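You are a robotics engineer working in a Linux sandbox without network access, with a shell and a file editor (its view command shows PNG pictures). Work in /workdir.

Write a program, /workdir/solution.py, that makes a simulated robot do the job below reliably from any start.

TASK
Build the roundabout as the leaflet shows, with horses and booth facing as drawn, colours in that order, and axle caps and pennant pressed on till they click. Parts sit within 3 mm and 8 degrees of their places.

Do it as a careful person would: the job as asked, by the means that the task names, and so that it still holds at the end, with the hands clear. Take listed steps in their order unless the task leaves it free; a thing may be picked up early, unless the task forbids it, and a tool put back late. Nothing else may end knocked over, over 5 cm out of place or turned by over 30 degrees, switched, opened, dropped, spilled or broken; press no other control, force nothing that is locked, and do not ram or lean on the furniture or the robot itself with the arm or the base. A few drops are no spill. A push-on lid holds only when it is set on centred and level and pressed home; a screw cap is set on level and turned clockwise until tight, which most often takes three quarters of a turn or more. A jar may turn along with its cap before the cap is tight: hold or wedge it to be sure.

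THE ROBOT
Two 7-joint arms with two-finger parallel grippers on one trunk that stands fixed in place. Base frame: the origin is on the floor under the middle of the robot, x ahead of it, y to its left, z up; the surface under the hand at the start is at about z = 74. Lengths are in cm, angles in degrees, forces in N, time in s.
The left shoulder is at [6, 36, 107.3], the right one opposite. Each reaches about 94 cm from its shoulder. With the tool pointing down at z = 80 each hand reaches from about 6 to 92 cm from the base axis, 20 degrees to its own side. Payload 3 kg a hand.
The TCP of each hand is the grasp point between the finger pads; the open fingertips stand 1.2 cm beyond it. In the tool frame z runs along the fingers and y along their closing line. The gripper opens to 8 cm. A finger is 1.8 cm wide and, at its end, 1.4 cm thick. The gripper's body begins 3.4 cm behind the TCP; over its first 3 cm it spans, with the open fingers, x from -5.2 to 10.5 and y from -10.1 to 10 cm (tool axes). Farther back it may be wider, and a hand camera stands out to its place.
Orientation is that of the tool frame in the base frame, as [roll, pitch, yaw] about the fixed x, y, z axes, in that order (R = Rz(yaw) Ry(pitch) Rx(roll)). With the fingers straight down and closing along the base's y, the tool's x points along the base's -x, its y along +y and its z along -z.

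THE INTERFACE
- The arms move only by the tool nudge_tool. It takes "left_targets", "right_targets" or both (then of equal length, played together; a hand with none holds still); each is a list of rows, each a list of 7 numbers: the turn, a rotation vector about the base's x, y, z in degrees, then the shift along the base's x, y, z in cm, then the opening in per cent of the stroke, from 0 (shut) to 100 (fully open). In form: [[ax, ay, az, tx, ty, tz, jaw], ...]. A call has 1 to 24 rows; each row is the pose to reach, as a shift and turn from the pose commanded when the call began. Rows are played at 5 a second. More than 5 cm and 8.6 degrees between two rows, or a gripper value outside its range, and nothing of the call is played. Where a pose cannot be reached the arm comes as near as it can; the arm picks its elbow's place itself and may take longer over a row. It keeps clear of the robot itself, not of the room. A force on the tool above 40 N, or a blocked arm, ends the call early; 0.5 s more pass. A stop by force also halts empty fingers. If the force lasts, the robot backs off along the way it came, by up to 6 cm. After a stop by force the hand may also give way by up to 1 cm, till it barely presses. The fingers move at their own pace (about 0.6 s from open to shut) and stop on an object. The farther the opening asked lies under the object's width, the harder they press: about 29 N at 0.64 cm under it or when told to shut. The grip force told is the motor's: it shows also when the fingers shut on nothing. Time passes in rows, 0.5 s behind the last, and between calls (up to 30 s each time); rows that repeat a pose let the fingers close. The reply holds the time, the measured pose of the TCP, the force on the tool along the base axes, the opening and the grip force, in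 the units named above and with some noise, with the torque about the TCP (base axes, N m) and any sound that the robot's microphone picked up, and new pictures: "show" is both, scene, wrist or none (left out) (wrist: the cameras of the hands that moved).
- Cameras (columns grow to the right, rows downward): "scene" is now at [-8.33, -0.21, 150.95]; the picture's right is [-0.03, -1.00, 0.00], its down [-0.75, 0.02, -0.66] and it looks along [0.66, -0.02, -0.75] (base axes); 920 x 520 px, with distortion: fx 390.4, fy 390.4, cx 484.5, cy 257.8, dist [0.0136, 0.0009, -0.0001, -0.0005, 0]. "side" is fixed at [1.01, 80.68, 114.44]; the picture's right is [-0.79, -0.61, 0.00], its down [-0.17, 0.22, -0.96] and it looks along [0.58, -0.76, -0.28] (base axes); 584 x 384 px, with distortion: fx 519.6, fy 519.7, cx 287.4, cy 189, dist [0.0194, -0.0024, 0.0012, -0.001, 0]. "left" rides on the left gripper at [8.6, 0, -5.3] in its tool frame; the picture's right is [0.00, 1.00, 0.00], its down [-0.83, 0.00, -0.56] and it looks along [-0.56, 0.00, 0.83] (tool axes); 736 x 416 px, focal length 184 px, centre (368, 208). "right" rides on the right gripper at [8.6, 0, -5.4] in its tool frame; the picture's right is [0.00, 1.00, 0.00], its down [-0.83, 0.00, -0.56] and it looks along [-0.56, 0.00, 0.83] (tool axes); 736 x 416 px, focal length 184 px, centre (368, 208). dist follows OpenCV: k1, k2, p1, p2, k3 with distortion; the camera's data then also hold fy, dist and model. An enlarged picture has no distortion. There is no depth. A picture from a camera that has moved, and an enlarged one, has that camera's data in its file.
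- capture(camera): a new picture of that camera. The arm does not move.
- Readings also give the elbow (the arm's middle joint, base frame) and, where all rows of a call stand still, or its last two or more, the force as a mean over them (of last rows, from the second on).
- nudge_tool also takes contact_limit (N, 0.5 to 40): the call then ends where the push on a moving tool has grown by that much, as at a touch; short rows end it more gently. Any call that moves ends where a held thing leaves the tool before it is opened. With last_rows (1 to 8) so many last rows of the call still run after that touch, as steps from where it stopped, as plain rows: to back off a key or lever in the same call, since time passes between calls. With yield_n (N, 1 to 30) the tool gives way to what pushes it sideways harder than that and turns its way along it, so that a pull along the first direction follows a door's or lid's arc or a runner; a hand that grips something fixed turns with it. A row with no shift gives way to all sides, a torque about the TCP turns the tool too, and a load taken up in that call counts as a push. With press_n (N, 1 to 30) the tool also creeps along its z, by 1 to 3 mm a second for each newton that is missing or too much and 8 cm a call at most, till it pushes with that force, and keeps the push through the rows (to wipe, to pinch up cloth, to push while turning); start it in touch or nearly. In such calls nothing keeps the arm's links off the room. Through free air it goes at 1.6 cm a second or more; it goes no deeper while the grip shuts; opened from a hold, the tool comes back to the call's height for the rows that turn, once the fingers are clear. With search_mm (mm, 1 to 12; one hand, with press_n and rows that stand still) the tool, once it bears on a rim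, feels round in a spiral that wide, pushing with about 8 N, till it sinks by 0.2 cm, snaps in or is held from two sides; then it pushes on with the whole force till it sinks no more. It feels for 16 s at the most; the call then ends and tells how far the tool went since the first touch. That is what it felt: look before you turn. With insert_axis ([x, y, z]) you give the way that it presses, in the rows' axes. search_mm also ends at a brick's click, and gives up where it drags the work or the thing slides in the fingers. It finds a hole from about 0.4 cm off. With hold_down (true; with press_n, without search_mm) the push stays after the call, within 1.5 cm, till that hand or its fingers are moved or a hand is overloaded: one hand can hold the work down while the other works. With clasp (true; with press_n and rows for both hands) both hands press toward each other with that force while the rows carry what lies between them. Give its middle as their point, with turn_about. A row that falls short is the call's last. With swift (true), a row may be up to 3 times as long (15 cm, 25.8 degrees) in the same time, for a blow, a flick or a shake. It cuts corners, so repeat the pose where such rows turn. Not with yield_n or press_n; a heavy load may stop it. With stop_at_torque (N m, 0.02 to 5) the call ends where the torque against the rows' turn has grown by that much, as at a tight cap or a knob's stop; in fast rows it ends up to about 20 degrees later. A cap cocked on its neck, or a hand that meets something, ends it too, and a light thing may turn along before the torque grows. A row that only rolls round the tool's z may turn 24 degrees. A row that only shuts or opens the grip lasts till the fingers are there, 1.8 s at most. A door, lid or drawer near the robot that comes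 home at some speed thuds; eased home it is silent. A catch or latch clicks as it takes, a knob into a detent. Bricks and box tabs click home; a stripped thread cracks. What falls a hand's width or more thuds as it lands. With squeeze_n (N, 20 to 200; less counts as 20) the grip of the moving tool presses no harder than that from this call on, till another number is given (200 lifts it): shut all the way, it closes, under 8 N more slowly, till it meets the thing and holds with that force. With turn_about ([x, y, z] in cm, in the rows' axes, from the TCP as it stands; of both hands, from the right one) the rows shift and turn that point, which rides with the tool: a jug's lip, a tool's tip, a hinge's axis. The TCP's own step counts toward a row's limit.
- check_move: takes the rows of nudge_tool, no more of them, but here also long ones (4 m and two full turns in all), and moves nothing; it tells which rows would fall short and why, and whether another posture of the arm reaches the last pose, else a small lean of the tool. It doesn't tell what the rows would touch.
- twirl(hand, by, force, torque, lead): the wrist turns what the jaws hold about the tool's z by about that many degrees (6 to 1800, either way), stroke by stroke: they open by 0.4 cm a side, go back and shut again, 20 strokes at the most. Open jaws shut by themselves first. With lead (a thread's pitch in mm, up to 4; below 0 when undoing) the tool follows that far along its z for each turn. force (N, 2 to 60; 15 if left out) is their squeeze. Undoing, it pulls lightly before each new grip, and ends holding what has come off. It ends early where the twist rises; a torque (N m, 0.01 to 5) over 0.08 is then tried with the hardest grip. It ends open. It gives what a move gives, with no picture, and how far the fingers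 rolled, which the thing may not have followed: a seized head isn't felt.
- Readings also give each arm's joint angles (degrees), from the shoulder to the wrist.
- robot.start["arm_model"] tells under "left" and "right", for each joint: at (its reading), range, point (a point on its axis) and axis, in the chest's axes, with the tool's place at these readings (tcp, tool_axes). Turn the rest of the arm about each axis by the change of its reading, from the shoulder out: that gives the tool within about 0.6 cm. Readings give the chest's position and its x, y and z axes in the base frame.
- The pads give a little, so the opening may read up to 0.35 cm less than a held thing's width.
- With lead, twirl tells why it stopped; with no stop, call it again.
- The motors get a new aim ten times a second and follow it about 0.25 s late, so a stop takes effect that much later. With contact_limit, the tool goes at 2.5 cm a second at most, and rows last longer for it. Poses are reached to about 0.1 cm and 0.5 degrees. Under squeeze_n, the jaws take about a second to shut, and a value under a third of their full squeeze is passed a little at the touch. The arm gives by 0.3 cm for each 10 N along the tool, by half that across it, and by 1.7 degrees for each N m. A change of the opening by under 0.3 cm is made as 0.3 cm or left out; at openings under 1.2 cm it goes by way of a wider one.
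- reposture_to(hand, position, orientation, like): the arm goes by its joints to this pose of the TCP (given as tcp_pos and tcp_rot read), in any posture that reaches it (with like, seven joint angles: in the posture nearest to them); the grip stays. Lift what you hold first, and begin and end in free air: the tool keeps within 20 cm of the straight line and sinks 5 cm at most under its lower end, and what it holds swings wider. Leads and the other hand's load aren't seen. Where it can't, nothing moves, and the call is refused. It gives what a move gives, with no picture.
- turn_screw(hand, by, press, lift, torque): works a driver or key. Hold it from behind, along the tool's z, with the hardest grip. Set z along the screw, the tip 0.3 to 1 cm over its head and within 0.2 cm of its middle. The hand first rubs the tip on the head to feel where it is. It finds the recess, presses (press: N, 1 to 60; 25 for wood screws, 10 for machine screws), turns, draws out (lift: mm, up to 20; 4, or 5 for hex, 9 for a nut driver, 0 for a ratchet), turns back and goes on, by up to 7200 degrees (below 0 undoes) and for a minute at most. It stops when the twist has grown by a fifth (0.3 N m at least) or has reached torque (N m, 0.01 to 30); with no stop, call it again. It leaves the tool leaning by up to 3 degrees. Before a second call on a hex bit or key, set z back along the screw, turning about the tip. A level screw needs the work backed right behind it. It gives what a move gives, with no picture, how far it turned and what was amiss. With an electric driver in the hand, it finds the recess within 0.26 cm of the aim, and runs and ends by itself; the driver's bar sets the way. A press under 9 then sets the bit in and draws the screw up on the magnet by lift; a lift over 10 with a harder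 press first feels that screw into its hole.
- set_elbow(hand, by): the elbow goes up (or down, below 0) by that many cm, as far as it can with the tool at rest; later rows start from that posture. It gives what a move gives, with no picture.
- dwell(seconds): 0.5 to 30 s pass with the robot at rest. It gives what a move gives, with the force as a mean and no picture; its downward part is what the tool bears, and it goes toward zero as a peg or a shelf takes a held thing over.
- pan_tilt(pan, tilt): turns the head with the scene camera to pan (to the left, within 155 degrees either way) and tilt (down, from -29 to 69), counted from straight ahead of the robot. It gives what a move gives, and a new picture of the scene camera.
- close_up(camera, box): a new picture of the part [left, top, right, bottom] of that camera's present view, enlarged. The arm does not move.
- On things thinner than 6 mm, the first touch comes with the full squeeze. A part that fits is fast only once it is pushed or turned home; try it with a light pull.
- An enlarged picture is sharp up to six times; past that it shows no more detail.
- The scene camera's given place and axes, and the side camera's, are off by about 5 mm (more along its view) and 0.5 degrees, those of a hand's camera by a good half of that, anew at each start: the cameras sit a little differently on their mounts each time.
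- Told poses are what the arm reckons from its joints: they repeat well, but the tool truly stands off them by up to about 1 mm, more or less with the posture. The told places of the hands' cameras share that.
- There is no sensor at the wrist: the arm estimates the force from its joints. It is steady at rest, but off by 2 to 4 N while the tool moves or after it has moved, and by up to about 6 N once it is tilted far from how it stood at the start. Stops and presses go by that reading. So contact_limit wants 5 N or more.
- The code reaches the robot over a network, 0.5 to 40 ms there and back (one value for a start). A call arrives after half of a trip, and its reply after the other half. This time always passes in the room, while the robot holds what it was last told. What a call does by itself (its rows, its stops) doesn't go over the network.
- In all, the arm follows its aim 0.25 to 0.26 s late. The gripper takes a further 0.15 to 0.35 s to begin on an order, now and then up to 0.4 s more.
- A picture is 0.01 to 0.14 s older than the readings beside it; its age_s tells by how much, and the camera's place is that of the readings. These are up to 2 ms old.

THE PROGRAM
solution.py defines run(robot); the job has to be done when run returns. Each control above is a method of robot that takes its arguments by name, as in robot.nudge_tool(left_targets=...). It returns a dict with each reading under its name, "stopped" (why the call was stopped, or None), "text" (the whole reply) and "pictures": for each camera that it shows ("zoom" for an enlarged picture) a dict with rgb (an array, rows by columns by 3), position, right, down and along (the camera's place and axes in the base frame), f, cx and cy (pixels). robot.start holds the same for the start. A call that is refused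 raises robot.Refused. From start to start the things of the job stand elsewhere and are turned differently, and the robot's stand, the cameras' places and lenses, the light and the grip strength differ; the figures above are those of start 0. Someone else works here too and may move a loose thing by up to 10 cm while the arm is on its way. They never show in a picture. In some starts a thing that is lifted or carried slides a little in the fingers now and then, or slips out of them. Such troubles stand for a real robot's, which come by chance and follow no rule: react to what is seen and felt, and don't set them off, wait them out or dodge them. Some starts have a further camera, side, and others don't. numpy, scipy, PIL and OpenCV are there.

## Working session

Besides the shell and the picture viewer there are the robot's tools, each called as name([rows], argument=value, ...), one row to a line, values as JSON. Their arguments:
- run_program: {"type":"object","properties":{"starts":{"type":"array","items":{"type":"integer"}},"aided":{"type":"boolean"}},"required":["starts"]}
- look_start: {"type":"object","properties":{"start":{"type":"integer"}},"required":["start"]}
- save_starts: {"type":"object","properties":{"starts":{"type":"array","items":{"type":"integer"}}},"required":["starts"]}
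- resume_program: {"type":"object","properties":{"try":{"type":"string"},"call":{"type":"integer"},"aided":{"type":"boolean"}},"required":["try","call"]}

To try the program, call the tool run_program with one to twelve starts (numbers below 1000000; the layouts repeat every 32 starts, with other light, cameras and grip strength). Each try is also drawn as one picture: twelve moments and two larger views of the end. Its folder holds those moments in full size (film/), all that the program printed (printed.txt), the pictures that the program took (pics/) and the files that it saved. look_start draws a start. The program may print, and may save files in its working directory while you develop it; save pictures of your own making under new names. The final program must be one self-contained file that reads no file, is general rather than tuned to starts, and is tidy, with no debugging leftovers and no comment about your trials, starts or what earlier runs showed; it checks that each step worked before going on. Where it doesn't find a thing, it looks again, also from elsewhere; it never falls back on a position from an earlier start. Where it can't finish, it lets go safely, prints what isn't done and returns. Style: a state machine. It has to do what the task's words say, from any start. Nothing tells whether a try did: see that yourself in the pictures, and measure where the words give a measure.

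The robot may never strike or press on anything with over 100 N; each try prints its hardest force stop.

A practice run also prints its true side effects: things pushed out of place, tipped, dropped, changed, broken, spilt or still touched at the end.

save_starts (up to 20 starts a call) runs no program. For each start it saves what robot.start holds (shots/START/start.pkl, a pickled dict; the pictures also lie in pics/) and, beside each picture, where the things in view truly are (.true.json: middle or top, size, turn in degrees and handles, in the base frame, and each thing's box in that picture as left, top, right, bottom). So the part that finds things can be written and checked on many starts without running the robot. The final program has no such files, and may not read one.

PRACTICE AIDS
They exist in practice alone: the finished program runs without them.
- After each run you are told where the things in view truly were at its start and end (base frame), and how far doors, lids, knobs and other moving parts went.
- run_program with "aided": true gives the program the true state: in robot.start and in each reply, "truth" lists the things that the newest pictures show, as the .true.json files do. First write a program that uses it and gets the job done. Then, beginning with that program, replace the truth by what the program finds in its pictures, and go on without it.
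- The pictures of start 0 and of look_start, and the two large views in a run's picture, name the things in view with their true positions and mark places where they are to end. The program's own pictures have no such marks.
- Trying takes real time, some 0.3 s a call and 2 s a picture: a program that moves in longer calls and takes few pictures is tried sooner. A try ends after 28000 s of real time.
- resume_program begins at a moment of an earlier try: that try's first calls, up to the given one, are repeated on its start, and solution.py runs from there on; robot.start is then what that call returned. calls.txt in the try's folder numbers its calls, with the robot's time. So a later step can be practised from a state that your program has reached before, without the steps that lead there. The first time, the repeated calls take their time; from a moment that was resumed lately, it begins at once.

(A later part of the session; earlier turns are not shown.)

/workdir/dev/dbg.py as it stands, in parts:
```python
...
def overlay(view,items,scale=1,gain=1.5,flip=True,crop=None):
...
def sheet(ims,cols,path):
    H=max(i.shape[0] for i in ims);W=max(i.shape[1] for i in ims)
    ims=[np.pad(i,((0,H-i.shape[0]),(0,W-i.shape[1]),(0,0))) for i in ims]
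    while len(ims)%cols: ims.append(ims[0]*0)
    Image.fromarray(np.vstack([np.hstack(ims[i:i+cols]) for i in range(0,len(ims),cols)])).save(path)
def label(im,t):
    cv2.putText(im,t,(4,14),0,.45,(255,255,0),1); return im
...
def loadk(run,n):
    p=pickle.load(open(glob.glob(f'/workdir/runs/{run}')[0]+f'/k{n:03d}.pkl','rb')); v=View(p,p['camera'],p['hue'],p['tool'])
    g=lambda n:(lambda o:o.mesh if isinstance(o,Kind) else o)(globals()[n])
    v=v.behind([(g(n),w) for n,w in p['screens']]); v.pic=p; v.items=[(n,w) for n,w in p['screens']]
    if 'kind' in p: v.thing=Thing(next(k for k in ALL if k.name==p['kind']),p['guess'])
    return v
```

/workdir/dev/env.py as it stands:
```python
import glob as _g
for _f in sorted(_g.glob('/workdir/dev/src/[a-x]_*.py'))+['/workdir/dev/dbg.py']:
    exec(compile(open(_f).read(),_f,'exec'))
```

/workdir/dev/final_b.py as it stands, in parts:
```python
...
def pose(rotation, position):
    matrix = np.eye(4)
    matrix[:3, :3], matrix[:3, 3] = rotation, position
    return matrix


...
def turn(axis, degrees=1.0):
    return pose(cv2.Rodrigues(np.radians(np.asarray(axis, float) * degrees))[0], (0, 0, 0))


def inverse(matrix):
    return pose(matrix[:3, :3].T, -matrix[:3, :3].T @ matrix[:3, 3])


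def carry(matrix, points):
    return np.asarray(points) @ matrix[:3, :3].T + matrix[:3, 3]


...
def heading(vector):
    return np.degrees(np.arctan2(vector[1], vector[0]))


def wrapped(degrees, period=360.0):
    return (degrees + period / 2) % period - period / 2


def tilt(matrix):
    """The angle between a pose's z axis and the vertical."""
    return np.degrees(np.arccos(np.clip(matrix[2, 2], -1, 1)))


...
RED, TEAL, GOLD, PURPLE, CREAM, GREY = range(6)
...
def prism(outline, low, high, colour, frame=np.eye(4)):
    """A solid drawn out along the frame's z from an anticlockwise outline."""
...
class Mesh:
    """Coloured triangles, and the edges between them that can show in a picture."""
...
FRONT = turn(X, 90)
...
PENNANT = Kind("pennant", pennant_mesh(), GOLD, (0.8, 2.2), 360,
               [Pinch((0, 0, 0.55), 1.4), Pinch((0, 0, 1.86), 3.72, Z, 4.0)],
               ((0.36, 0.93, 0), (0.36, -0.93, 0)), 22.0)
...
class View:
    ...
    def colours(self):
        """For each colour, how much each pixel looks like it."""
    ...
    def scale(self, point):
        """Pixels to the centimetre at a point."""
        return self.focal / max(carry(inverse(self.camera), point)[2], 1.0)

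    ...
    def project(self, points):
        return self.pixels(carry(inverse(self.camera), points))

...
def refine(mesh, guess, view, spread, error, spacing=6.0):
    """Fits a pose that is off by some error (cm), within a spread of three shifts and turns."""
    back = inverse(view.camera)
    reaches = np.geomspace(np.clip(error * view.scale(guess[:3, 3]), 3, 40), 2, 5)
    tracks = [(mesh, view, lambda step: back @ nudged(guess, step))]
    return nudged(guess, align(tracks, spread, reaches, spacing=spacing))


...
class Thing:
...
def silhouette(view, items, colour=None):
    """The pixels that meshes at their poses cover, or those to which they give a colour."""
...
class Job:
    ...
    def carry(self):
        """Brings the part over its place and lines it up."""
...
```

```bash
cd /workdir/dev; cat > tflag.py <<'E'
from env import *
import re
FLAG=Mesh(prism([(0.12, 2.55), (1.7, 3.11), (0.12, 3.63)], -0.02, 0.02, TEAL, FRONT))
def sil(thing,view):
    pole = np.maximum(*(silhouette(view, [(PENNANT.mesh, thing.pose @ turn(Z, spin))], GOLD) for spin in (0, 180)))
    teal = (np.float32(view.colours[TEAL]) - 0.4) * (1 - pole) / view.scale(thing.middle) ** 2
    def merit(spin):
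        flag = silhouette(view, [(FLAG, thing.pose @ turn(Z, spin))])
        return teal[flag > 0].sum() - abs(spin) / 5000
    m=np.array([merit(s) for s in range(-180,180,1)])
    return m.argmax()-180, m.max(), m[180]
ims=[]
for run in sorted(glob.glob('/workdir/runs/04[023]*')):
    if not os.path.exists(run+'/log.txt'): continue
    for l in open(run+'/log.txt'):
        m=re.match(r'\s+#(\d+) (relocate|refit) pennant',l)
        if not m: continue
        v=loadk(os.path.basename(run),int(m[1])); t=Thing(PENNANT,v.pic['found'])
        if tilt(t.pose)>20: continue
        t0=time.time(); s,best,here=sil(t,v); dt=time.time()-t0
        p=t.pose@turn(Z,s)
        e=refine(FLAG,p,v,(0,0,0,0,0,6),0.1,4.0)
        rel=heading((inverse(t.pose)@pose(np.eye(3),v.camera[:3,3]))[:3,3])
        print(os.path.basename(run),m[1],m[2],f'yaw {heading(t.pose[:,0]):7.1f} cam at {rel:5.0f} sil {s:4d} ({best:.2f} vs {here:.2f}) edge {wrapped(heading(e[:,0])-heading(t.pose[:,0])):6.1f} {dt:.1f}s',flush=True)
        if abs(s)>4: ims.append(label(overlay(v,[(PENNANT.mesh,p)],crop=300),f'{os.path.basename(run)[4:]} {m[1]} {s}'))
if ims: sheet(ims[:18],6,'s1.png')
E
python tflag.py
```

```text
040_start103 4 refit yaw     0.5 cam at   105 sil   -1 (0.11 vs 0.10) edge   -0.2 0.1s
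040_start103 5 relocate yaw    -5.6 cam at   -61 sil   -4 (0.06 vs 0.03) edge   -6.3 0.1s
040_start103 102 relocate yaw   -10.2 cam at    31 sil    0 (0.29 vs 0.29) edge   -1.3 0.1s
040_start103 103 refit yaw   -10.2 cam at    31 sil    0 (0.33 vs 0.33) edge    0.0 0.1s
040_start103 104 refit yaw   -90.0 cam at    30 sil    1 (0.28 vs 0.27) edge    0.2 0.1s
040_start103 106 relocate yaw   -95.1 cam at    35 sil    2 (0.12 vs 0.11) edge   -0.0 0.1s
040_start109 4 refit yaw  -119.5 cam at   110 sil   -1 (0.52 vs 0.52) edge    0.3 0.1s
040_start109 5 relocate yaw  -135.5 cam at   126 sil    0 (0.37 vs 0.37) edge    0.5 0.1s
040_start109 132 relocate yaw  -135.6 cam at   134 sil    0 (0.39 vs 0.39) edge    0.0 0.1s
040_start109 133 refit yaw  -135.6 cam at   135 sil    1 (0.44 vs 0.44) edge    0.4 0.1s
040_start109 134 refit yaw   -90.5 cam at   135 sil    0 (0.43 vs 0.43) edge    0.3 0.1s
040_start109 136 relocate yaw   -91.0 cam at   135 sil   -1 (0.29 vs 0.29) edge   -0.0 0.1s
040_start125 104 refit yaw  -179.5 cam at   109 sil    4 (0.53 vs 0.51) edge    4.9 0.1s
040_start125 105 relocate yaw  -178.4 cam at   107 sil    5 (0.39 vs 0.39) edge    6.1 0.1s
040_start125 106 relocate yaw   175.2 cam at    39 sil    1 (0.35 vs 0.34) edge    0.2 0.1s
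040_start125 107 refit yaw   175.1 cam at    29 sil    0 (0.33 vs 0.33) edge   -1.0 0.1s
040_start125 108 refit yaw   -90.3 cam at    29 sil    0 (0.31 vs 0.31) edge   -0.7 0.1s
040_start125 110 relocate yaw   -95.1 cam at    34 sil    2 (0.23 vs 0.22) edge   -0.1 0.1s
040_start127 6 refit yaw     0.6 cam at   113 sil    1 (0.13 vs 0.12) edge    0.0 0.1s
040_start127 7 relocate yaw    -8.3 cam at   -70 sil   -3 (0.06 vs 0.04) edge   -0.3 0.1s
040_start127 108 relocate yaw   -13.5 cam at  -179 sil    2 (-0.03 vs -0.03) edge    3.5 0.1s
040_start127 109 refit yaw   -11.5 cam at  -180 sil   -2 (-0.02 vs -0.03) edge   -5.0 0.1s
040_start127 110 refit yaw   -90.2 cam at  -180 sil   -3 (-0.02 vs -0.03) edge   -4.8 0.1s
040_start127 112 relocate yaw   -91.8 cam at  -178 sil    1 (-0.00 vs -0.01) edge    0.1 0.1s
040_start138 9 refit yaw    -0.3 cam at    85 sil   -3 (0.01 vs 0.01) edge   -0.3 0.1s
040_start138 10 relocate yaw   -27.7 cam at   -64 sil   -2 (0.07 vs 0.04) edge   -0.4 0.1s
040_start138 125 relocate yaw   -33.5 cam at  -162 sil   18 (-0.01 vs -0.05) edge   22.2 0.1s
040_start138 126 refit yaw   -15.4 cam at  -166 sil  -17 (0.14 vs 0.04) edge  -17.9 0.1s
040_start138 127 refit yaw   -90.8 cam at  -166 sil  -23 (0.32 vs 0.07) edge  -21.9 0.1s
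040_start138 129 relocate yaw  -111.5 cam at  -145 sil    0 (0.26 vs 0.26) edge    0.0 0.1s
040_start98 118 refit yaw  -179.7 cam at   109 sil   -2 (0.48 vs 0.47) edge   -0.5 0.1s
040_start98 119 relocate yaw  -178.7 cam at   109 sil  -12 (0.36 vs 0.33) edge  -11.9 0.1s
040_start98 120 relocate yaw   170.0 cam at  -168 sil   -5 (0.07 vs 0.02) edge   -6.2 0.1s
040_start98 121 refit yaw   163.8 cam at  -167 sil   10 (-0.00 vs -0.04) edge    9.8 0.1s
040_start98 122 refit yaw   -90.1 cam at  -167 sil   11 (-0.00 vs -0.04) edge    9.9 0.1s
040_start98 124 relocate yaw   -90.1 cam at  -167 sil    4 (0.02 vs -0.01) edge    5.5 0.1s
042_start535419 107 refit yaw   150.1 cam at   109 sil   -3 (0.10 vs 0.06) edge   -2.0 0.1s
042_start535419 108 relocate yaw   134.4 cam at   -95 sil    2 (0.07 vs 0.03) edge    0.3 0.1s
042_start535419 109 relocate yaw   135.5 cam at  -152 sil    1 (0.17 vs 0.17) edge    0.1 0.1s
042_start535419 110 refit yaw   135.8 cam at  -151 sil    0 (0.21 vs 0.21) edge    0.3 0.1s
042_start535419 111 refit yaw   -98.3 cam at  -143 sil    0 (0.31 vs 0.31) edge    0.0 0.1s
042_start535419 112 refit yaw   -98.3 cam at  -143 sil    0 (0.31 vs 0.31) edge    0.2 0.1s
042_start535419 113 refit yaw   -98.2 cam at  -143 sil    0 (0.30 vs 0.30) edge    0.2 0.1s
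042_start535419 115 refit yaw   -89.9 cam at  -143 sil    0 (0.30 vs 0.30) edge    0.3 0.1s
042_start535419 117 relocate yaw   -89.6 cam at  -143 sil    1 (0.22 vs 0.21) edge    0.0 0.1s
042_start725786 155 refit yaw  -179.6 cam at   110 sil   -1 (0.50 vs 0.49) edge   -0.2 0.1s
042_start725786 156 relocate yaw  -177.7 cam at   108 sil  -10 (0.38 vs 0.36) edge   -8.9 0.1s
042_start725786 157 relocate yaw   168.3 cam at  -134 sil   -1 (0.36 vs 0.36) edge    0.0 0.1s
042_start725786 158 refit yaw   168.4 cam at  -147 sil    0 (0.28 vs 0.28) edge   -0.3 0.1s
042_start725786 159 refit yaw   -90.2 cam at  -148 sil    0 (0.28 vs 0.28) edge   -0.2 0.1s
042_start725786 161 relocate yaw   -90.6 cam at  -147 sil    1 (0.23 vs 0.22) edge    0.0 0.1s
042_start920402 5 relocate yaw  -122.4 cam at   114 sil   -5 (0.41 vs 0.39) edge   -5.6 0.1s
042_start920402 106 relocate yaw  -128.2 cam at   -24 sil   -2 (0.14 vs 0.12) edge   -0.0 0.1s
042_start920402 107 refit yaw  -128.1 cam at   -30 sil   -2 (0.16 vs 0.14) edge   -1.4 0.1s
042_start920402 108 refit yaw   -89.8 cam at   -30 sil   -2 (0.30 vs 0.27) edge   -1.6 0.1s
042_start920402 110 relocate yaw   -88.9 cam at   -30 sil   -2 (0.13 vs 0.12) edge    0.0 0.1s
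043_start12 4 refit yaw     0.6 cam at   112 sil    2 (0.50 vs 0.50) edge    2.8 0.1s
043_start12 5 relocate yaw   -12.2 cam at   125 sil    1 (0.38 vs 0.38) edge    0.9 0.1s
043_start12 109 relocate yaw   -15.0 cam at  -146 sil    1 (0.11 vs 0.10) edge    0.0 0.1s
043_start12 110 refit yaw   -14.9 cam at  -149 sil    1 (0.14 vs 0.14) edge   -0.2 0.1s
043_start12 111 refit yaw   -89.9 cam at  -149 sil    0 (0.26 vs 0.26) edge   -0.3 0.1s
043_start12 113 relocate yaw   -90.1 cam at  -149 sil    1 (0.20 vs 0.18) edge   -0.0 0.1s
043_start34 121 refit yaw  -179.7 cam at   113 sil   -4 (0.44 vs 0.43) edge   -3.7 0.1s
043_start34 122 relocate yaw   165.9 cam at   128 sil    0 (0.36 vs 0.36) edge    0.5 0.1s
043_start34 123 relocate yaw   166.4 cam at  -164 sil   -2 (0.11 vs 0.08) edge   -3.6 0.1s
043_start34 124 refit yaw   166.5 cam at  -165 sil   -1 (0.00 vs 0.00) edge   -2.7 0.1s
043_start34 125 refit yaw   -91.0 cam at  -165 sil   -2 (0.04 vs 0.03) edge   -3.0 0.1s
043_start34 127 relocate yaw   -92.9 cam at  -162 sil    3 (0.02 vs 0.01) edge    0.1 0.1s
043_start49 129 refit yaw  -179.5 cam at   111 sil   -2 (0.46 vs 0.45) edge   -1.5 0.1s
043_start49 130 relocate yaw   160.1 cam at   132 sil   10 (0.34 vs 0.27) edge   11.5 0.1s
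043_start49 131 relocate yaw   162.3 cam at   178 sil    6 (0.00 vs -0.03) edge    4.7 0.1s
043_start49 132 refit yaw   162.4 cam at  -179 sil    3 (-0.02 vs -0.03) edge    3.6 0.1s
043_start49 133 refit yaw   -89.8 cam at  -179 sil   -1 (-0.03 vs -0.03) edge    0.8 0.1s
043_start49 135 relocate yaw   -87.4 cam at   178 sil    3 (-0.00 vs -0.02) edge    2.4 0.1s
043_start60 4 refit yaw   -59.5 cam at   110 sil   -1 (0.50 vs 0.49) edge    0.0 0.1s
043_start60 5 relocate yaw   -58.2 cam at   109 sil  -12 (0.39 vs 0.34) edge  -10.9 0.1s
043_start60 102 relocate yaw   -74.3 cam at  -149 sil    1 (0.20 vs 0.20) edge    0.2 0.1s
043_start60 103 refit yaw   -74.2 cam at  -165 sil   12 (-0.00 vs -0.05) edge   10.4 0.1s
043_start60 104 refit yaw   -90.7 cam at  -165 sil   12 (-0.00 vs -0.04) edge   12.2 0.1s
043_start60 106 relocate yaw   -90.4 cam at  -165 sil    6 (-0.00 vs -0.04) edge    6.2 0.1s
043_start725786 112 refit yaw  -179.7 cam at   107 sil    2 (0.55 vs 0.54) edge    3.0 0.1s
043_start725786 113 relocate yaw   170.2 cam at   117 sil    0 (0.39 vs 0.39) edge    1.2 0.1s
043_start725786 114 relocate yaw   167.2 cam at  -145 sil    0 (0.28 vs 0.28) edge   -0.1 0.1s
043_start725786 115 refit yaw   167.1 cam at  -147 sil    0 (0.29 vs 0.29) edge   -0.3 0.1s
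043_start725786 116 refit yaw   -90.5 cam at  -147 sil    0 (0.28 vs 0.28) edge   -0.2 0.1s
043_start725786 118 refit yaw   -90.0 cam at  -147 sil    0 (0.28 vs 0.28) edge   -0.1 0.1s
043_start725786 119 refit yaw   -90.0 cam at  -147 sil    0 (0.28 vs 0.28) edge   -0.1 0.1s
043_start725786 121 relocate yaw   -90.2 cam at  -148 sil    1 (0.22 vs 0.21) edge    0.0 0.1s
043_start920402 9 relocate yaw  -139.1 cam at   130 sil   10 (0.42 vs 0.36) edge    9.9 0.1s
043_start920402 108 relocate yaw  -134.4 cam at   -35 sil    4 (0.34 vs 0.30) edge    6.3 0.1s
043_start920402 109 refit yaw  -134.6 cam at   -30 sil    3 (0.33 vs 0.31) edge    4.3 0.1s
043_start920402 110 refit yaw   -90.2 cam at   -30 sil    5 (0.38 vs 0.33) edge    4.9 0.1s
043_start920402 112 relocate yaw   -87.8 cam at   -32 sil    4 (0.26 vs 0.20) edge    5.3 0.1s
```

```bash
cd /workdir/dev; cat > tflag2.py <<'E'
from env import *
L=[('040_start138',125),('040_start138',126),('040_start138',127),('040_start98',120),('040_start98',121),('040_start98',122),('043_start60',102),('043_start60',103),('043_start60',104),('043_start60',106),('043_start49',131),('043_start49',132),('043_start49',133),('040_start127',108),('040_start127',109),('040_start127',110),('040_start103',5),('043_start60',5)]
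ims=[]
for r,n in L:
    v=loadk(r,n); p=v.pic['found']; c=v.project(carry(p,(0,0,3.0))).astype(int)
    im=overlay(v,[(PENNANT.mesh,p)],scale=2,flip=False,gain=1.6); im=np.pad(im,((200,200),(200,200),(0,0)))
    x,y=c*2+200; ims.append(label(np.ascontiguousarray(im[y-190:y+190,x-150:x+150][::-1,::-1]),f'{r[4:]} {n}'))
sheet(ims,6,'s1.png')
E
python tflag2.py
```

```text
(no output)
```

View /workdir/dev/s1.png

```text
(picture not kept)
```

```bash
cd /workdir/dev; cat src/h_plan.py
```

```text
# ---------------------------------------------------------------------------------------------
# The hand's shape, in the tool frame
# ---------------------------------------------------------------------------------------------

PAD_HALF_WIDTH, FINGERTIP = 0.875, 1.2
SIDE = turn(Z, 90) @ FRONT
FINGER = Mesh(prism([(0, -0.55), (1.17, -2.3), (1.17, -3.65), (2.57, -3.65), (2.57, -2.3), (1.45, -0.3),
                     (1.45, FINGERTIP), (0, FINGERTIP)], -PAD_HALF_WIDTH, PAD_HALF_WIDTH, GREY, SIDE))
HAND = [Mesh(prism([(-3.16, -10.5), (3.16, -10.5), (3.16, -9.5), (1.72, -3.65), (-1.72, -3.65), (-3.16, -9.5)],
                   -10.2, 10.2, GREY, FRONT)),
        Mesh(prism(rectangle(1.65, 1.5, at=(-3.65, 0)), -8.1, -4.3, GREY)),
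        Mesh(prism([(3.0, -9.4), (8.4, -7.4), (8.2, -6.6), (2.8, -8.6)], -0.4, 0.4, GREY, FRONT)),
        Mesh(prism(rectangle(1.3, 1.3), -1.3, 1.3, GREY, shift(9.3, 0, -6.4) @ turn(Y, -34)))]
WRIST = Mesh(prism(circle(4.6), -26.0, -10.0, GREY))


def finger_poses(opening):
    return [turn(Z, spin) @ shift(y=opening / 2) for spin in (0, 180)]


@functools.cache
def hand_points(opening, spacing=0.4):
    fingers = [carry(where, FINGER.points(spacing / 2)) for where in finger_poses(opening)]
    return np.concatenate([*fingers, *(mesh.points(spacing) for mesh in HAND), WRIST.points(2.5 * spacing)])


# ---------------------------------------------------------------------------------------------
# Planning: which hand takes a part, how it holds it and where it lets go
# ---------------------------------------------------------------------------------------------

GAP = 0.35                      # between a part and each opened finger
LOWEST_LEAN, HIGHEST_LEAN = -46.0, 31.0
LEANS = (LOWEST_LEAN, -38.0, -29.0, -20.0, -10.0, 0.0, 10.0, 20.0, HIGHEST_LEAN, 37.0)
INSETS = (0.28, 0.4, 0.55, 0.75)    # how far inside the pads' lower edges a part is pinched
HOVER = 0.5                     # between a part and the tip of its pin while it is lined up
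DETOUR_COST = 6.0


@dataclass
class Grips:
    """Ways to hold a part: the tool's pose in the part's frame, the pinch's width and skew, a cost."""
    tools: np.ndarray
    widths: np.ndarray
    skews: np.ndarray
    costs: np.ndarray

    @classmethod
    def of(cls, rows):
        tools, *others = zip(*rows) if rows else [()] * 4
        return cls(np.reshape(tools, (-1, 4, 4)), *map(np.array, others))

    def __getitem__(self, which):
        return Grips(self.tools[which], self.widths[which], self.skews[which], self.costs[which])

    def best(self, count, extra=0.0):
        """The cheapest ones, if any, after some further costs."""
        costs = self.costs + extra
        order = np.argsort(costs)[:count]
        return replace(self, costs=costs)[order[np.isfinite(costs[order])]]


def span(width, skew):
    """The room that a part takes up between fingers that come down on it askew."""
    return width + np.abs(skew) / 18


def closings(thing, pinch):
    """The directions in which the fingers can close on a pinch."""
    axes = thing.pose[:3, :3]
    if pinch.closing is None and tilt(thing.pose) % 170 < 10:
        return [axes @ (*polar(1, angle), 0) for angle in range(0, 360, 15)]
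    closing = unit(np.cross(axes[:, 2], Z)) if pinch.closing is None else axes @ pinch.closing
    return [closing, -closing]


def grips_of(thing):
    found = []
    for pinch in thing.kind.pinches:
        for closing in closings(thing, pinch):
            roll = np.degrees(np.arcsin(np.clip(closing[2], -1, 1)))
            if abs(roll) < 30:
                frame = (inverse(thing.pose) @ shift(*carry(thing.pose, pinch.point))
                         @ turn(Z, heading(closing) - 90) @ turn(X, roll))
                found += [(frame @ hold, pinch.width, pinch.skew, cost + pinch.cost + abs(roll) / 8)
                          for hold, cost in holds(thing.propped or thing.aloft or thing.awkward)]
    return Grips.of(found)


@functools.cache
def holds(cramped):
    """The tool's poses about a pinched point, each with a cost. The point lies toward the pads'
    lower corner; where room is short it may lie at either corner, and nearer to the edge."""
    found = []
    insets, asides = ((*INSETS, 0.1), (0, -1, 1)) if cramped else (INSETS, (0,))
    for lean, inset, aside in itertools.product(LEANS, insets, asides):
        across = np.clip(0.016 * lean + aside, inset - PAD_HALF_WIDTH, PAD_HALF_WIDTH - inset)
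        found.append((hand_pose((0, 0, 0), 0, lean) @ shift(-across, 0, inset - FINGERTIP),
                      ((lean + 12) / 40) ** 2 + 8 * (0.75 - inset) ** 2 + abs(aside)))
    return found


def lean_of(tool):
    """How far a tool is leant about its closing line."""
    level = unit(np.cross(tool[:3, 1], Z))
    return np.degrees(np.arctan2(tool[:3, 2] @ level, -tool[2, 2]))


def set_down(mesh, grip, stance):
    """The tool's pose that lays a part on the floor as near to a stance as the hand can lean, and
    the angle that is left for it to settle by. A higher grip leaves the camera more room to lean."""
    wanted = stance @ grip
    lean = np.clip(lean_of(wanted), LOWEST_LEAN, HIGHEST_LEAN + 4.5 * max(wanted[2, 3] - 1.5, 0))
    tool = hand_pose(wanted[:3, 3], hand_yaw(wanted), lean)
    low = carry(tool @ inverse(grip), mesh.vertices)[:, 2].min()
    return shift(z=0.04 - low) @ tool, abs(lean_of(wanted) - lean)


@dataclass
class Plan:
    arm: Arm
    thing: Thing
    seat: Seat
    grip: np.ndarray        # the tool's pose in the part's frame
    width: float
    skew: float
    frame: np.ndarray       # the pose of its seat, or None if it is only set down on the table
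    stance: np.ndarray      # the part's pose when it is let go, in that frame or else the robot's
    cost: float

    @property
    def seated(self):
        return self.frame is not None

    @property
    def pick(self):
        return spun(self.thing.pose, self.skew, self.thing.middle) @ self.grip

    @property
    def place(self):
        return (self.frame if self.seated else np.eye(4)) @ self.stance @ self.grip

    @property
    def over(self):
        """The tool's pose in which the part is lined up before it is lowered."""
        if not self.seated:
            return raised(self.place, 1.5)
        rise = self.seat.entry + HOVER - self.seat.pose[2, 3] - self.stance[2, 3]
        return self.frame @ raised(self.stance, rise) @ self.grip


def strain(arm, tools, skyline):
    """A cost of each pose for an arm that keeps over a skyline; infinite where it can't be taken."""
    kinematics = arm.kinematics
    joints, miss = kinematics.solve(tools)
    room = np.minimum(joints - kinematics.limits[:, 0], kinematics.limits[:, 1] - joints)
    room[:, 3] = np.minimum(room[:, 3], joints[:, 3] - STRAIGHT_ELBOW)
    clear = ~skyline.touches(kinematics.links(joints)).any(1)
    across = np.maximum(-tools[:, 1, 3] * np.sign(kinematics.shoulder[1]), 0)
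    costs = 3 * (np.maximum(1 - room / 30, 0) ** 2 + (room < JOINT_MARGIN + 1)).sum(1) + (across / 25) ** 2
    return np.where((miss < 0.3) & (room.min(1) > JOINT_MARGIN - 1) & clear, costs, np.inf)


class Planner:
    """Weighs the ways to move one part to a seat or, with no seat, out of the way."""

    def __init__(self, site, thing, seat):
        self.site, self.thing, self.seat = site, thing, seat
        loose = [other.item for other in site.loose if other is not thing]
        self.ground = np.maximum(cv2.dilate(site.clutter, disc(0.6 / CELL)), TABLE_HEIGHT + 0.12)
        self.tight = np.maximum.reduce([self.ground, relief(loose, 0.4, 0.3), relief(site.assembly(), 0.2, 0.12)])
        self.roomy = cv2.dilate(self.tight, disc(0.4 / CELL))
        self.skyline = site.skyline(thing)

    def weigh(self, arms, tools, widths, fall=0.0, heights=None):
        """For each arm a cost of each pose of the opened hand, and how far each pose has to rise."""
        shape = tools.shape[:-2]
        tools, widths = tools.reshape(-1, 4, 4), np.broadcast_to(widths, shape).ravel()
        keys = np.column_stack([(tools[:, :3].reshape(-1, 12) + 0.00123).round(2), widths])
        _, first, back = np.unique(keys, axis=0, return_index=True, return_inverse=True)
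        tools, widths = tools[first], widths[first]
        rises, cramped = np.zeros((2, len(tools)))
        for width in set(widths):
            which, points = np.flatnonzero(widths == width), hand_points(width + 2 * GAP)
            rises[which] = np.maximum(overhang(self.tight if heights is None else heights, tools[which], points), 0)
            which = which[rises[which] <= fall]
            cramped[which] = overhang(self.roomy, tools[which], points) > rises[which] + 0.01
        clear = np.flatnonzero(rises <= fall)
        tools[:, 2, 3] += rises
        costs = {arm: np.full(len(tools), np.inf) for arm in arms}
        for arm in arms if len(clear) else ():
            costs[arm][clear] = strain(arm, tools[clear], self.skyline) + (2 * rises + cramped)[clear]
        return {arm: cost[back].reshape(shape) for arm, cost in costs.items()}, rises[back].reshape(shape)

    def picks(self):
        """For each arm the grips with which it can take the part where it lies. For a part that
        lies on the model, the fingers may brush past its neighbours."""
        arms, thing, grips = self.site.arms, self.thing, grips_of(self.thing)
        around = self.tight
        if thing.propped or thing.aloft:
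            around = np.maximum(self.ground, relief(self.site.items(thing), 0, 0))
        heights = np.maximum(around, relief([thing.item], 0.12, 0.06))
        turned = {skew: spun(thing.pose, skew, thing.middle) for skew in set(grips.skews)}
        tools = np.reshape([turned[skew] for skew in grips.skews], (-1, 4, 4)) @ grips.tools
        costs, _ = self.weigh(arms, tools, span(grips.widths, grips.skews), heights=heights)
        return {arm: grips.best(2000, costs[arm]) for arm in arms}

    @property
    def leeway(self):
        """In how many ways the part can be taken."""
        return sum(len(grips.costs) for grips in self.picks.values())

    def to_seat(self, arm, grips):
        """The plans that bring the part straight to its seat."""
        seat, frame = self.seat, self.site.where(self.seat)
        stances = np.array([turn(Z, spin) for spin in range(0, 360, seat.kind.period or 15)])
        grips = grips[grips.tools[:, 2, 2] < -0.6]
        costs, rises = self.weigh([arm], frame @ stances @ grips.tools[:, None], grips.widths[:, None], seat.fall)
        return self.plans(arm, grips, frame, np.broadcast_to(stances, (*rises.shape, 4, 4)), rises, costs[arm])

    def settling(self, grips, stance):
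        """The best of the grips by which the part can be set down in a stance. What is upside
        down is turned as far as the hand can."""
        kind = self.thing.kind
        limit = 108 if tilt(self.thing.pose) - tilt(stance) > 135 else kind.stands
        angles = np.array([set_down(kind.mesh, grip, stance)[1] for grip in grips.tools])
        return grips.best(16, np.where(angles > limit, np.inf, angles / 4))

    def to_table(self, arm, grips, stance, onward):
        """The plans that set the part down on a free spot, given the costs onward from each."""
        grips = self.settling(grips, stance)
        if not len(grips.costs) or not len(self.spots):
            return []
        mesh = self.thing.kind.mesh
        tools = self.spots @ np.array([set_down(mesh, grip, stance)[0] for grip in grips.tools])[:, None]
        costs, rises = self.weigh([arm], tools, grips.widths[:, None], fall=0.9)
        stances = tools @ np.linalg.inv(grips.tools)[:, None]
        return self.plans(arm, grips, None, stances, rises, costs[arm] + DETOUR_COST + onward)

    def plans(self, arm, grips, frame, stances, rises, costs):
        costs = costs + grips.costs[:, None]
        best = [np.unravel_index(index, costs.shape) for index in np.argsort(costs, axis=None)[:400]]
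        return [Plan(arm, self.thing, self.seat, grips.tools[at[0]], grips.widths[at[0]], grips.skews[at[0]],
                     frame, raised(stances[at], rises[at]), costs[at]) for at in best if np.isfinite(costs[at])]

    def spots(self):
        """Upright poses on free spots of the table that both arms reach."""
        free = (self.site.clutter > 0) & (self.tight < TABLE_HEIGHT + 0.2)
        room = cv2.distanceTransform(free.astype(np.uint8), cv2.DIST_L2, 5) * CELL - self.thing.kind.mesh.radius
        grid = np.array(list(itertools.product(np.arange(38.0, 66), np.arange(-30.0, 30))))
        room = np.minimum(room[cells(grid)], 7.0)
        chosen = {np.argmax(room - 0.15 * length(grid - ideal)) for ideal in ((48, -14), (48, 0), (48, 14))}
        return np.array([shift(*grid[index], TABLE_HEIGHT) @ turn(Z, spin)
                         for index in sorted(chosen) if room[index] > 2.0 for spin in range(0, 360, 30)])

    def onward(self, stance, useful):
        """From each free spot, the least cost of taking the part by one of each arm's useful grips."""
        best = np.full(len(self.spots), np.inf)
        for arm, grips in useful.items():
            if len(grips.costs) and len(self.spots):
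                costs, _ = self.weigh([arm], self.spots[:, None] @ stance @ grips.tools, grips.widths)
                best = np.minimum(best, (costs[arm] + grips.costs).min(1))
        return best

    def options(self, picks=None):
        """The plans for the grips of each arm, the best first: to the seat, or else onto a free
        spot and upright, or else onto a free spot as the part lies."""
        kind, upright = self.thing.kind, np.eye(4)
        picks = picks or self.picks
        if not any(len(grips.costs) for grips in picks.values()):
            return []

        def tabled(stance, useful):
            onward = self.onward(stance, useful) if self.seat else 0.0
            return [plan for arm, grips in picks.items() for plan in self.to_table(arm, grips, stance, onward)]

        plans = [plan for arm, grips in picks.items() if self.seat for plan in self.to_seat(arm, grips)]
        if min((plan.cost for plan in plans), default=np.inf) > DETOUR_COST + 2:
            grips = grips_of(Thing(kind, upright))
            clearance = (hand_points(0.0) @ grips.tools[:, 2, :3].T).min(0) + grips.tools[:, 2, 3]
            grips = grips[(grips.skews == 0) & (clearance > 0.13)]
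            seating = {arm: self.to_seat(arm, grips)[:40] for arm in self.site.arms if self.seat}
            plans += tabled(upright, {arm: Grips.of([(plan.grip, plan.width, 0, plan.cost) for plan in found])
                                      for arm, found in seating.items()})
        if not plans and tilt(self.thing.pose) > 10:
            lying = shift(*-self.thing.middle[:2], 0) @ self.thing.pose
            lying = shift(z=-carry(lying, kind.mesh.vertices)[:, 2].min()) @ lying
            plans = tabled(lying, dict.fromkeys(self.site.arms, self.settling(grips_of(self.thing), upright)))
        return sorted(plans, key=lambda plan: plan.cost)


@dataclass(eq=False)
class Berth:
    """A pose to which the model is to be shifted."""
    pose: np.ndarray


class Site:
    """What is known to be on the table."""

    def __init__(self, arms, base, clutter):
        self.arms, self.base, self.clutter = arms, base, clutter
        self.loose, self.fitted = [], {}

    def where(self, seat):
        if seat.on_deck:
            return self.fitted[DECK_SEAT].pose @ inverse(DECK_SEAT.pose) @ seat.pose
        return self.base @ seat.pose

    def assembly(self):
        return [(BASE, self.base)] + [thing.item for thing in self.fitted.values()]

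    def items(self, but=None):
        """The meshes and poses of all that is known, but for one thing."""
        return [(BASE, self.base)] + [thing.item for thing in (*self.fitted.values(), *self.loose) if thing is not but]

    def skyline(self, but=None):
        return Skyline(np.maximum(relief(self.items(but), 0, 0), self.clutter))

    def swept(self, berth):
        """The map's cells that the base covers on its way to a berth."""
        way = np.linspace(0, difference(self.base, berth), 5)
        return relief([(BASE, nudged(self.base, step)) for step in way], 0.8, 0) > 0

    def lying_in(self, area):
        return [thing for thing in self.loose if area[cells(carry(thing.pose, thing.kind.mesh.vertices))].any()]

    def supposing(self, base, without=()):
        """Another site, with the model at a pose and some things gone."""
        other = Site(self.arms, self.base, self.clutter)
        other.loose = [thing for thing in self.loose if thing not in without]
        other.fitted = {seat: replace(thing) for seat, thing in self.fitted.items() if thing not in without}
        other.move_base(base)
        return other

    def move_base(self, base):
        for thing in self.fitted.values():
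            thing.pose = base @ inverse(self.base) @ thing.pose
        self.base = base

    def move_deck(self, deck):
        motion = deck @ inverse(self.fitted[DECK_SEAT].pose)
        for seat, thing in self.fitted.items():
            if seat.on_deck or seat is DECK_SEAT:
                thing.pose = motion @ thing.pose

    def loosen(self, things):
        """Counts fitted things, which are to be taken off again, among the loose ones."""
        self.loose += [self.fitted.pop(seat) for seat, thing in list(self.fitted.items()) if thing in things]

    def blockers(self, thing, seat):
        """The errands that free a thing which its neighbours shut in: as few of them as will do.
        For a thing that has fallen on the model, parts may have to come off again."""
        def frees(group):
            return Planner(self.supposing(self.base, group), thing, None if thing.propped else seat).options()

        others = [other for other in self.loose if other is not thing]
        if thing.propped:
            others += [other for place, other in self.fitted.items() if place.on_two_pins]
        near = sorted(others, key=lambda other: length(other.middle - thing.middle) - other.kind.mesh.radius)[:5]
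        if not frees(near):
            return []
        for other in near[::-1]:
            fewer = [kept for kept in near if kept is not other]
            near = fewer if fewer and frees(fewer) else near
        self.loosen(near)
        return near + [thing] * thing.propped

    def shunt(self, thing):
        """The errands that free a thing which the model shuts in: the model aside, the thing out,
        the model back."""
        if thing.aloft:
            return []
        choices = []
        for reach, angle in itertools.product((7.0, 10.0), range(0, 360, 45)):
            berth = shift(*polar(reach, angle)) @ self.base
            area = self.swept(berth) & ~self.swept(self.base)
            others = self.lying_in(area)
            if thing not in others and (np.abs(self.clutter[area] - TABLE_HEIGHT) > 1).mean() < 0.02:
                choices += [(plan.cost + 4 * len(others) + reach / 5, berth)
                            for plan in Planner(self.supposing(berth, others), thing, None).options()[:1]]
        return [Berth(min(choices, key=lambda choice: choice[0])[1]), thing, Berth(self.base)] if choices else []

    def clearing(self, thing, seat):
        """The errands that free a thing. A canopy covers all that could be moved, and comes off first."""
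        if CANOPY_SEAT in self.fitted:
            canopy = self.fitted[CANOPY_SEAT]
            self.loosen([canopy])
            return [canopy, thing]
        return self.blockers(thing, seat) or self.shunt(thing)
```

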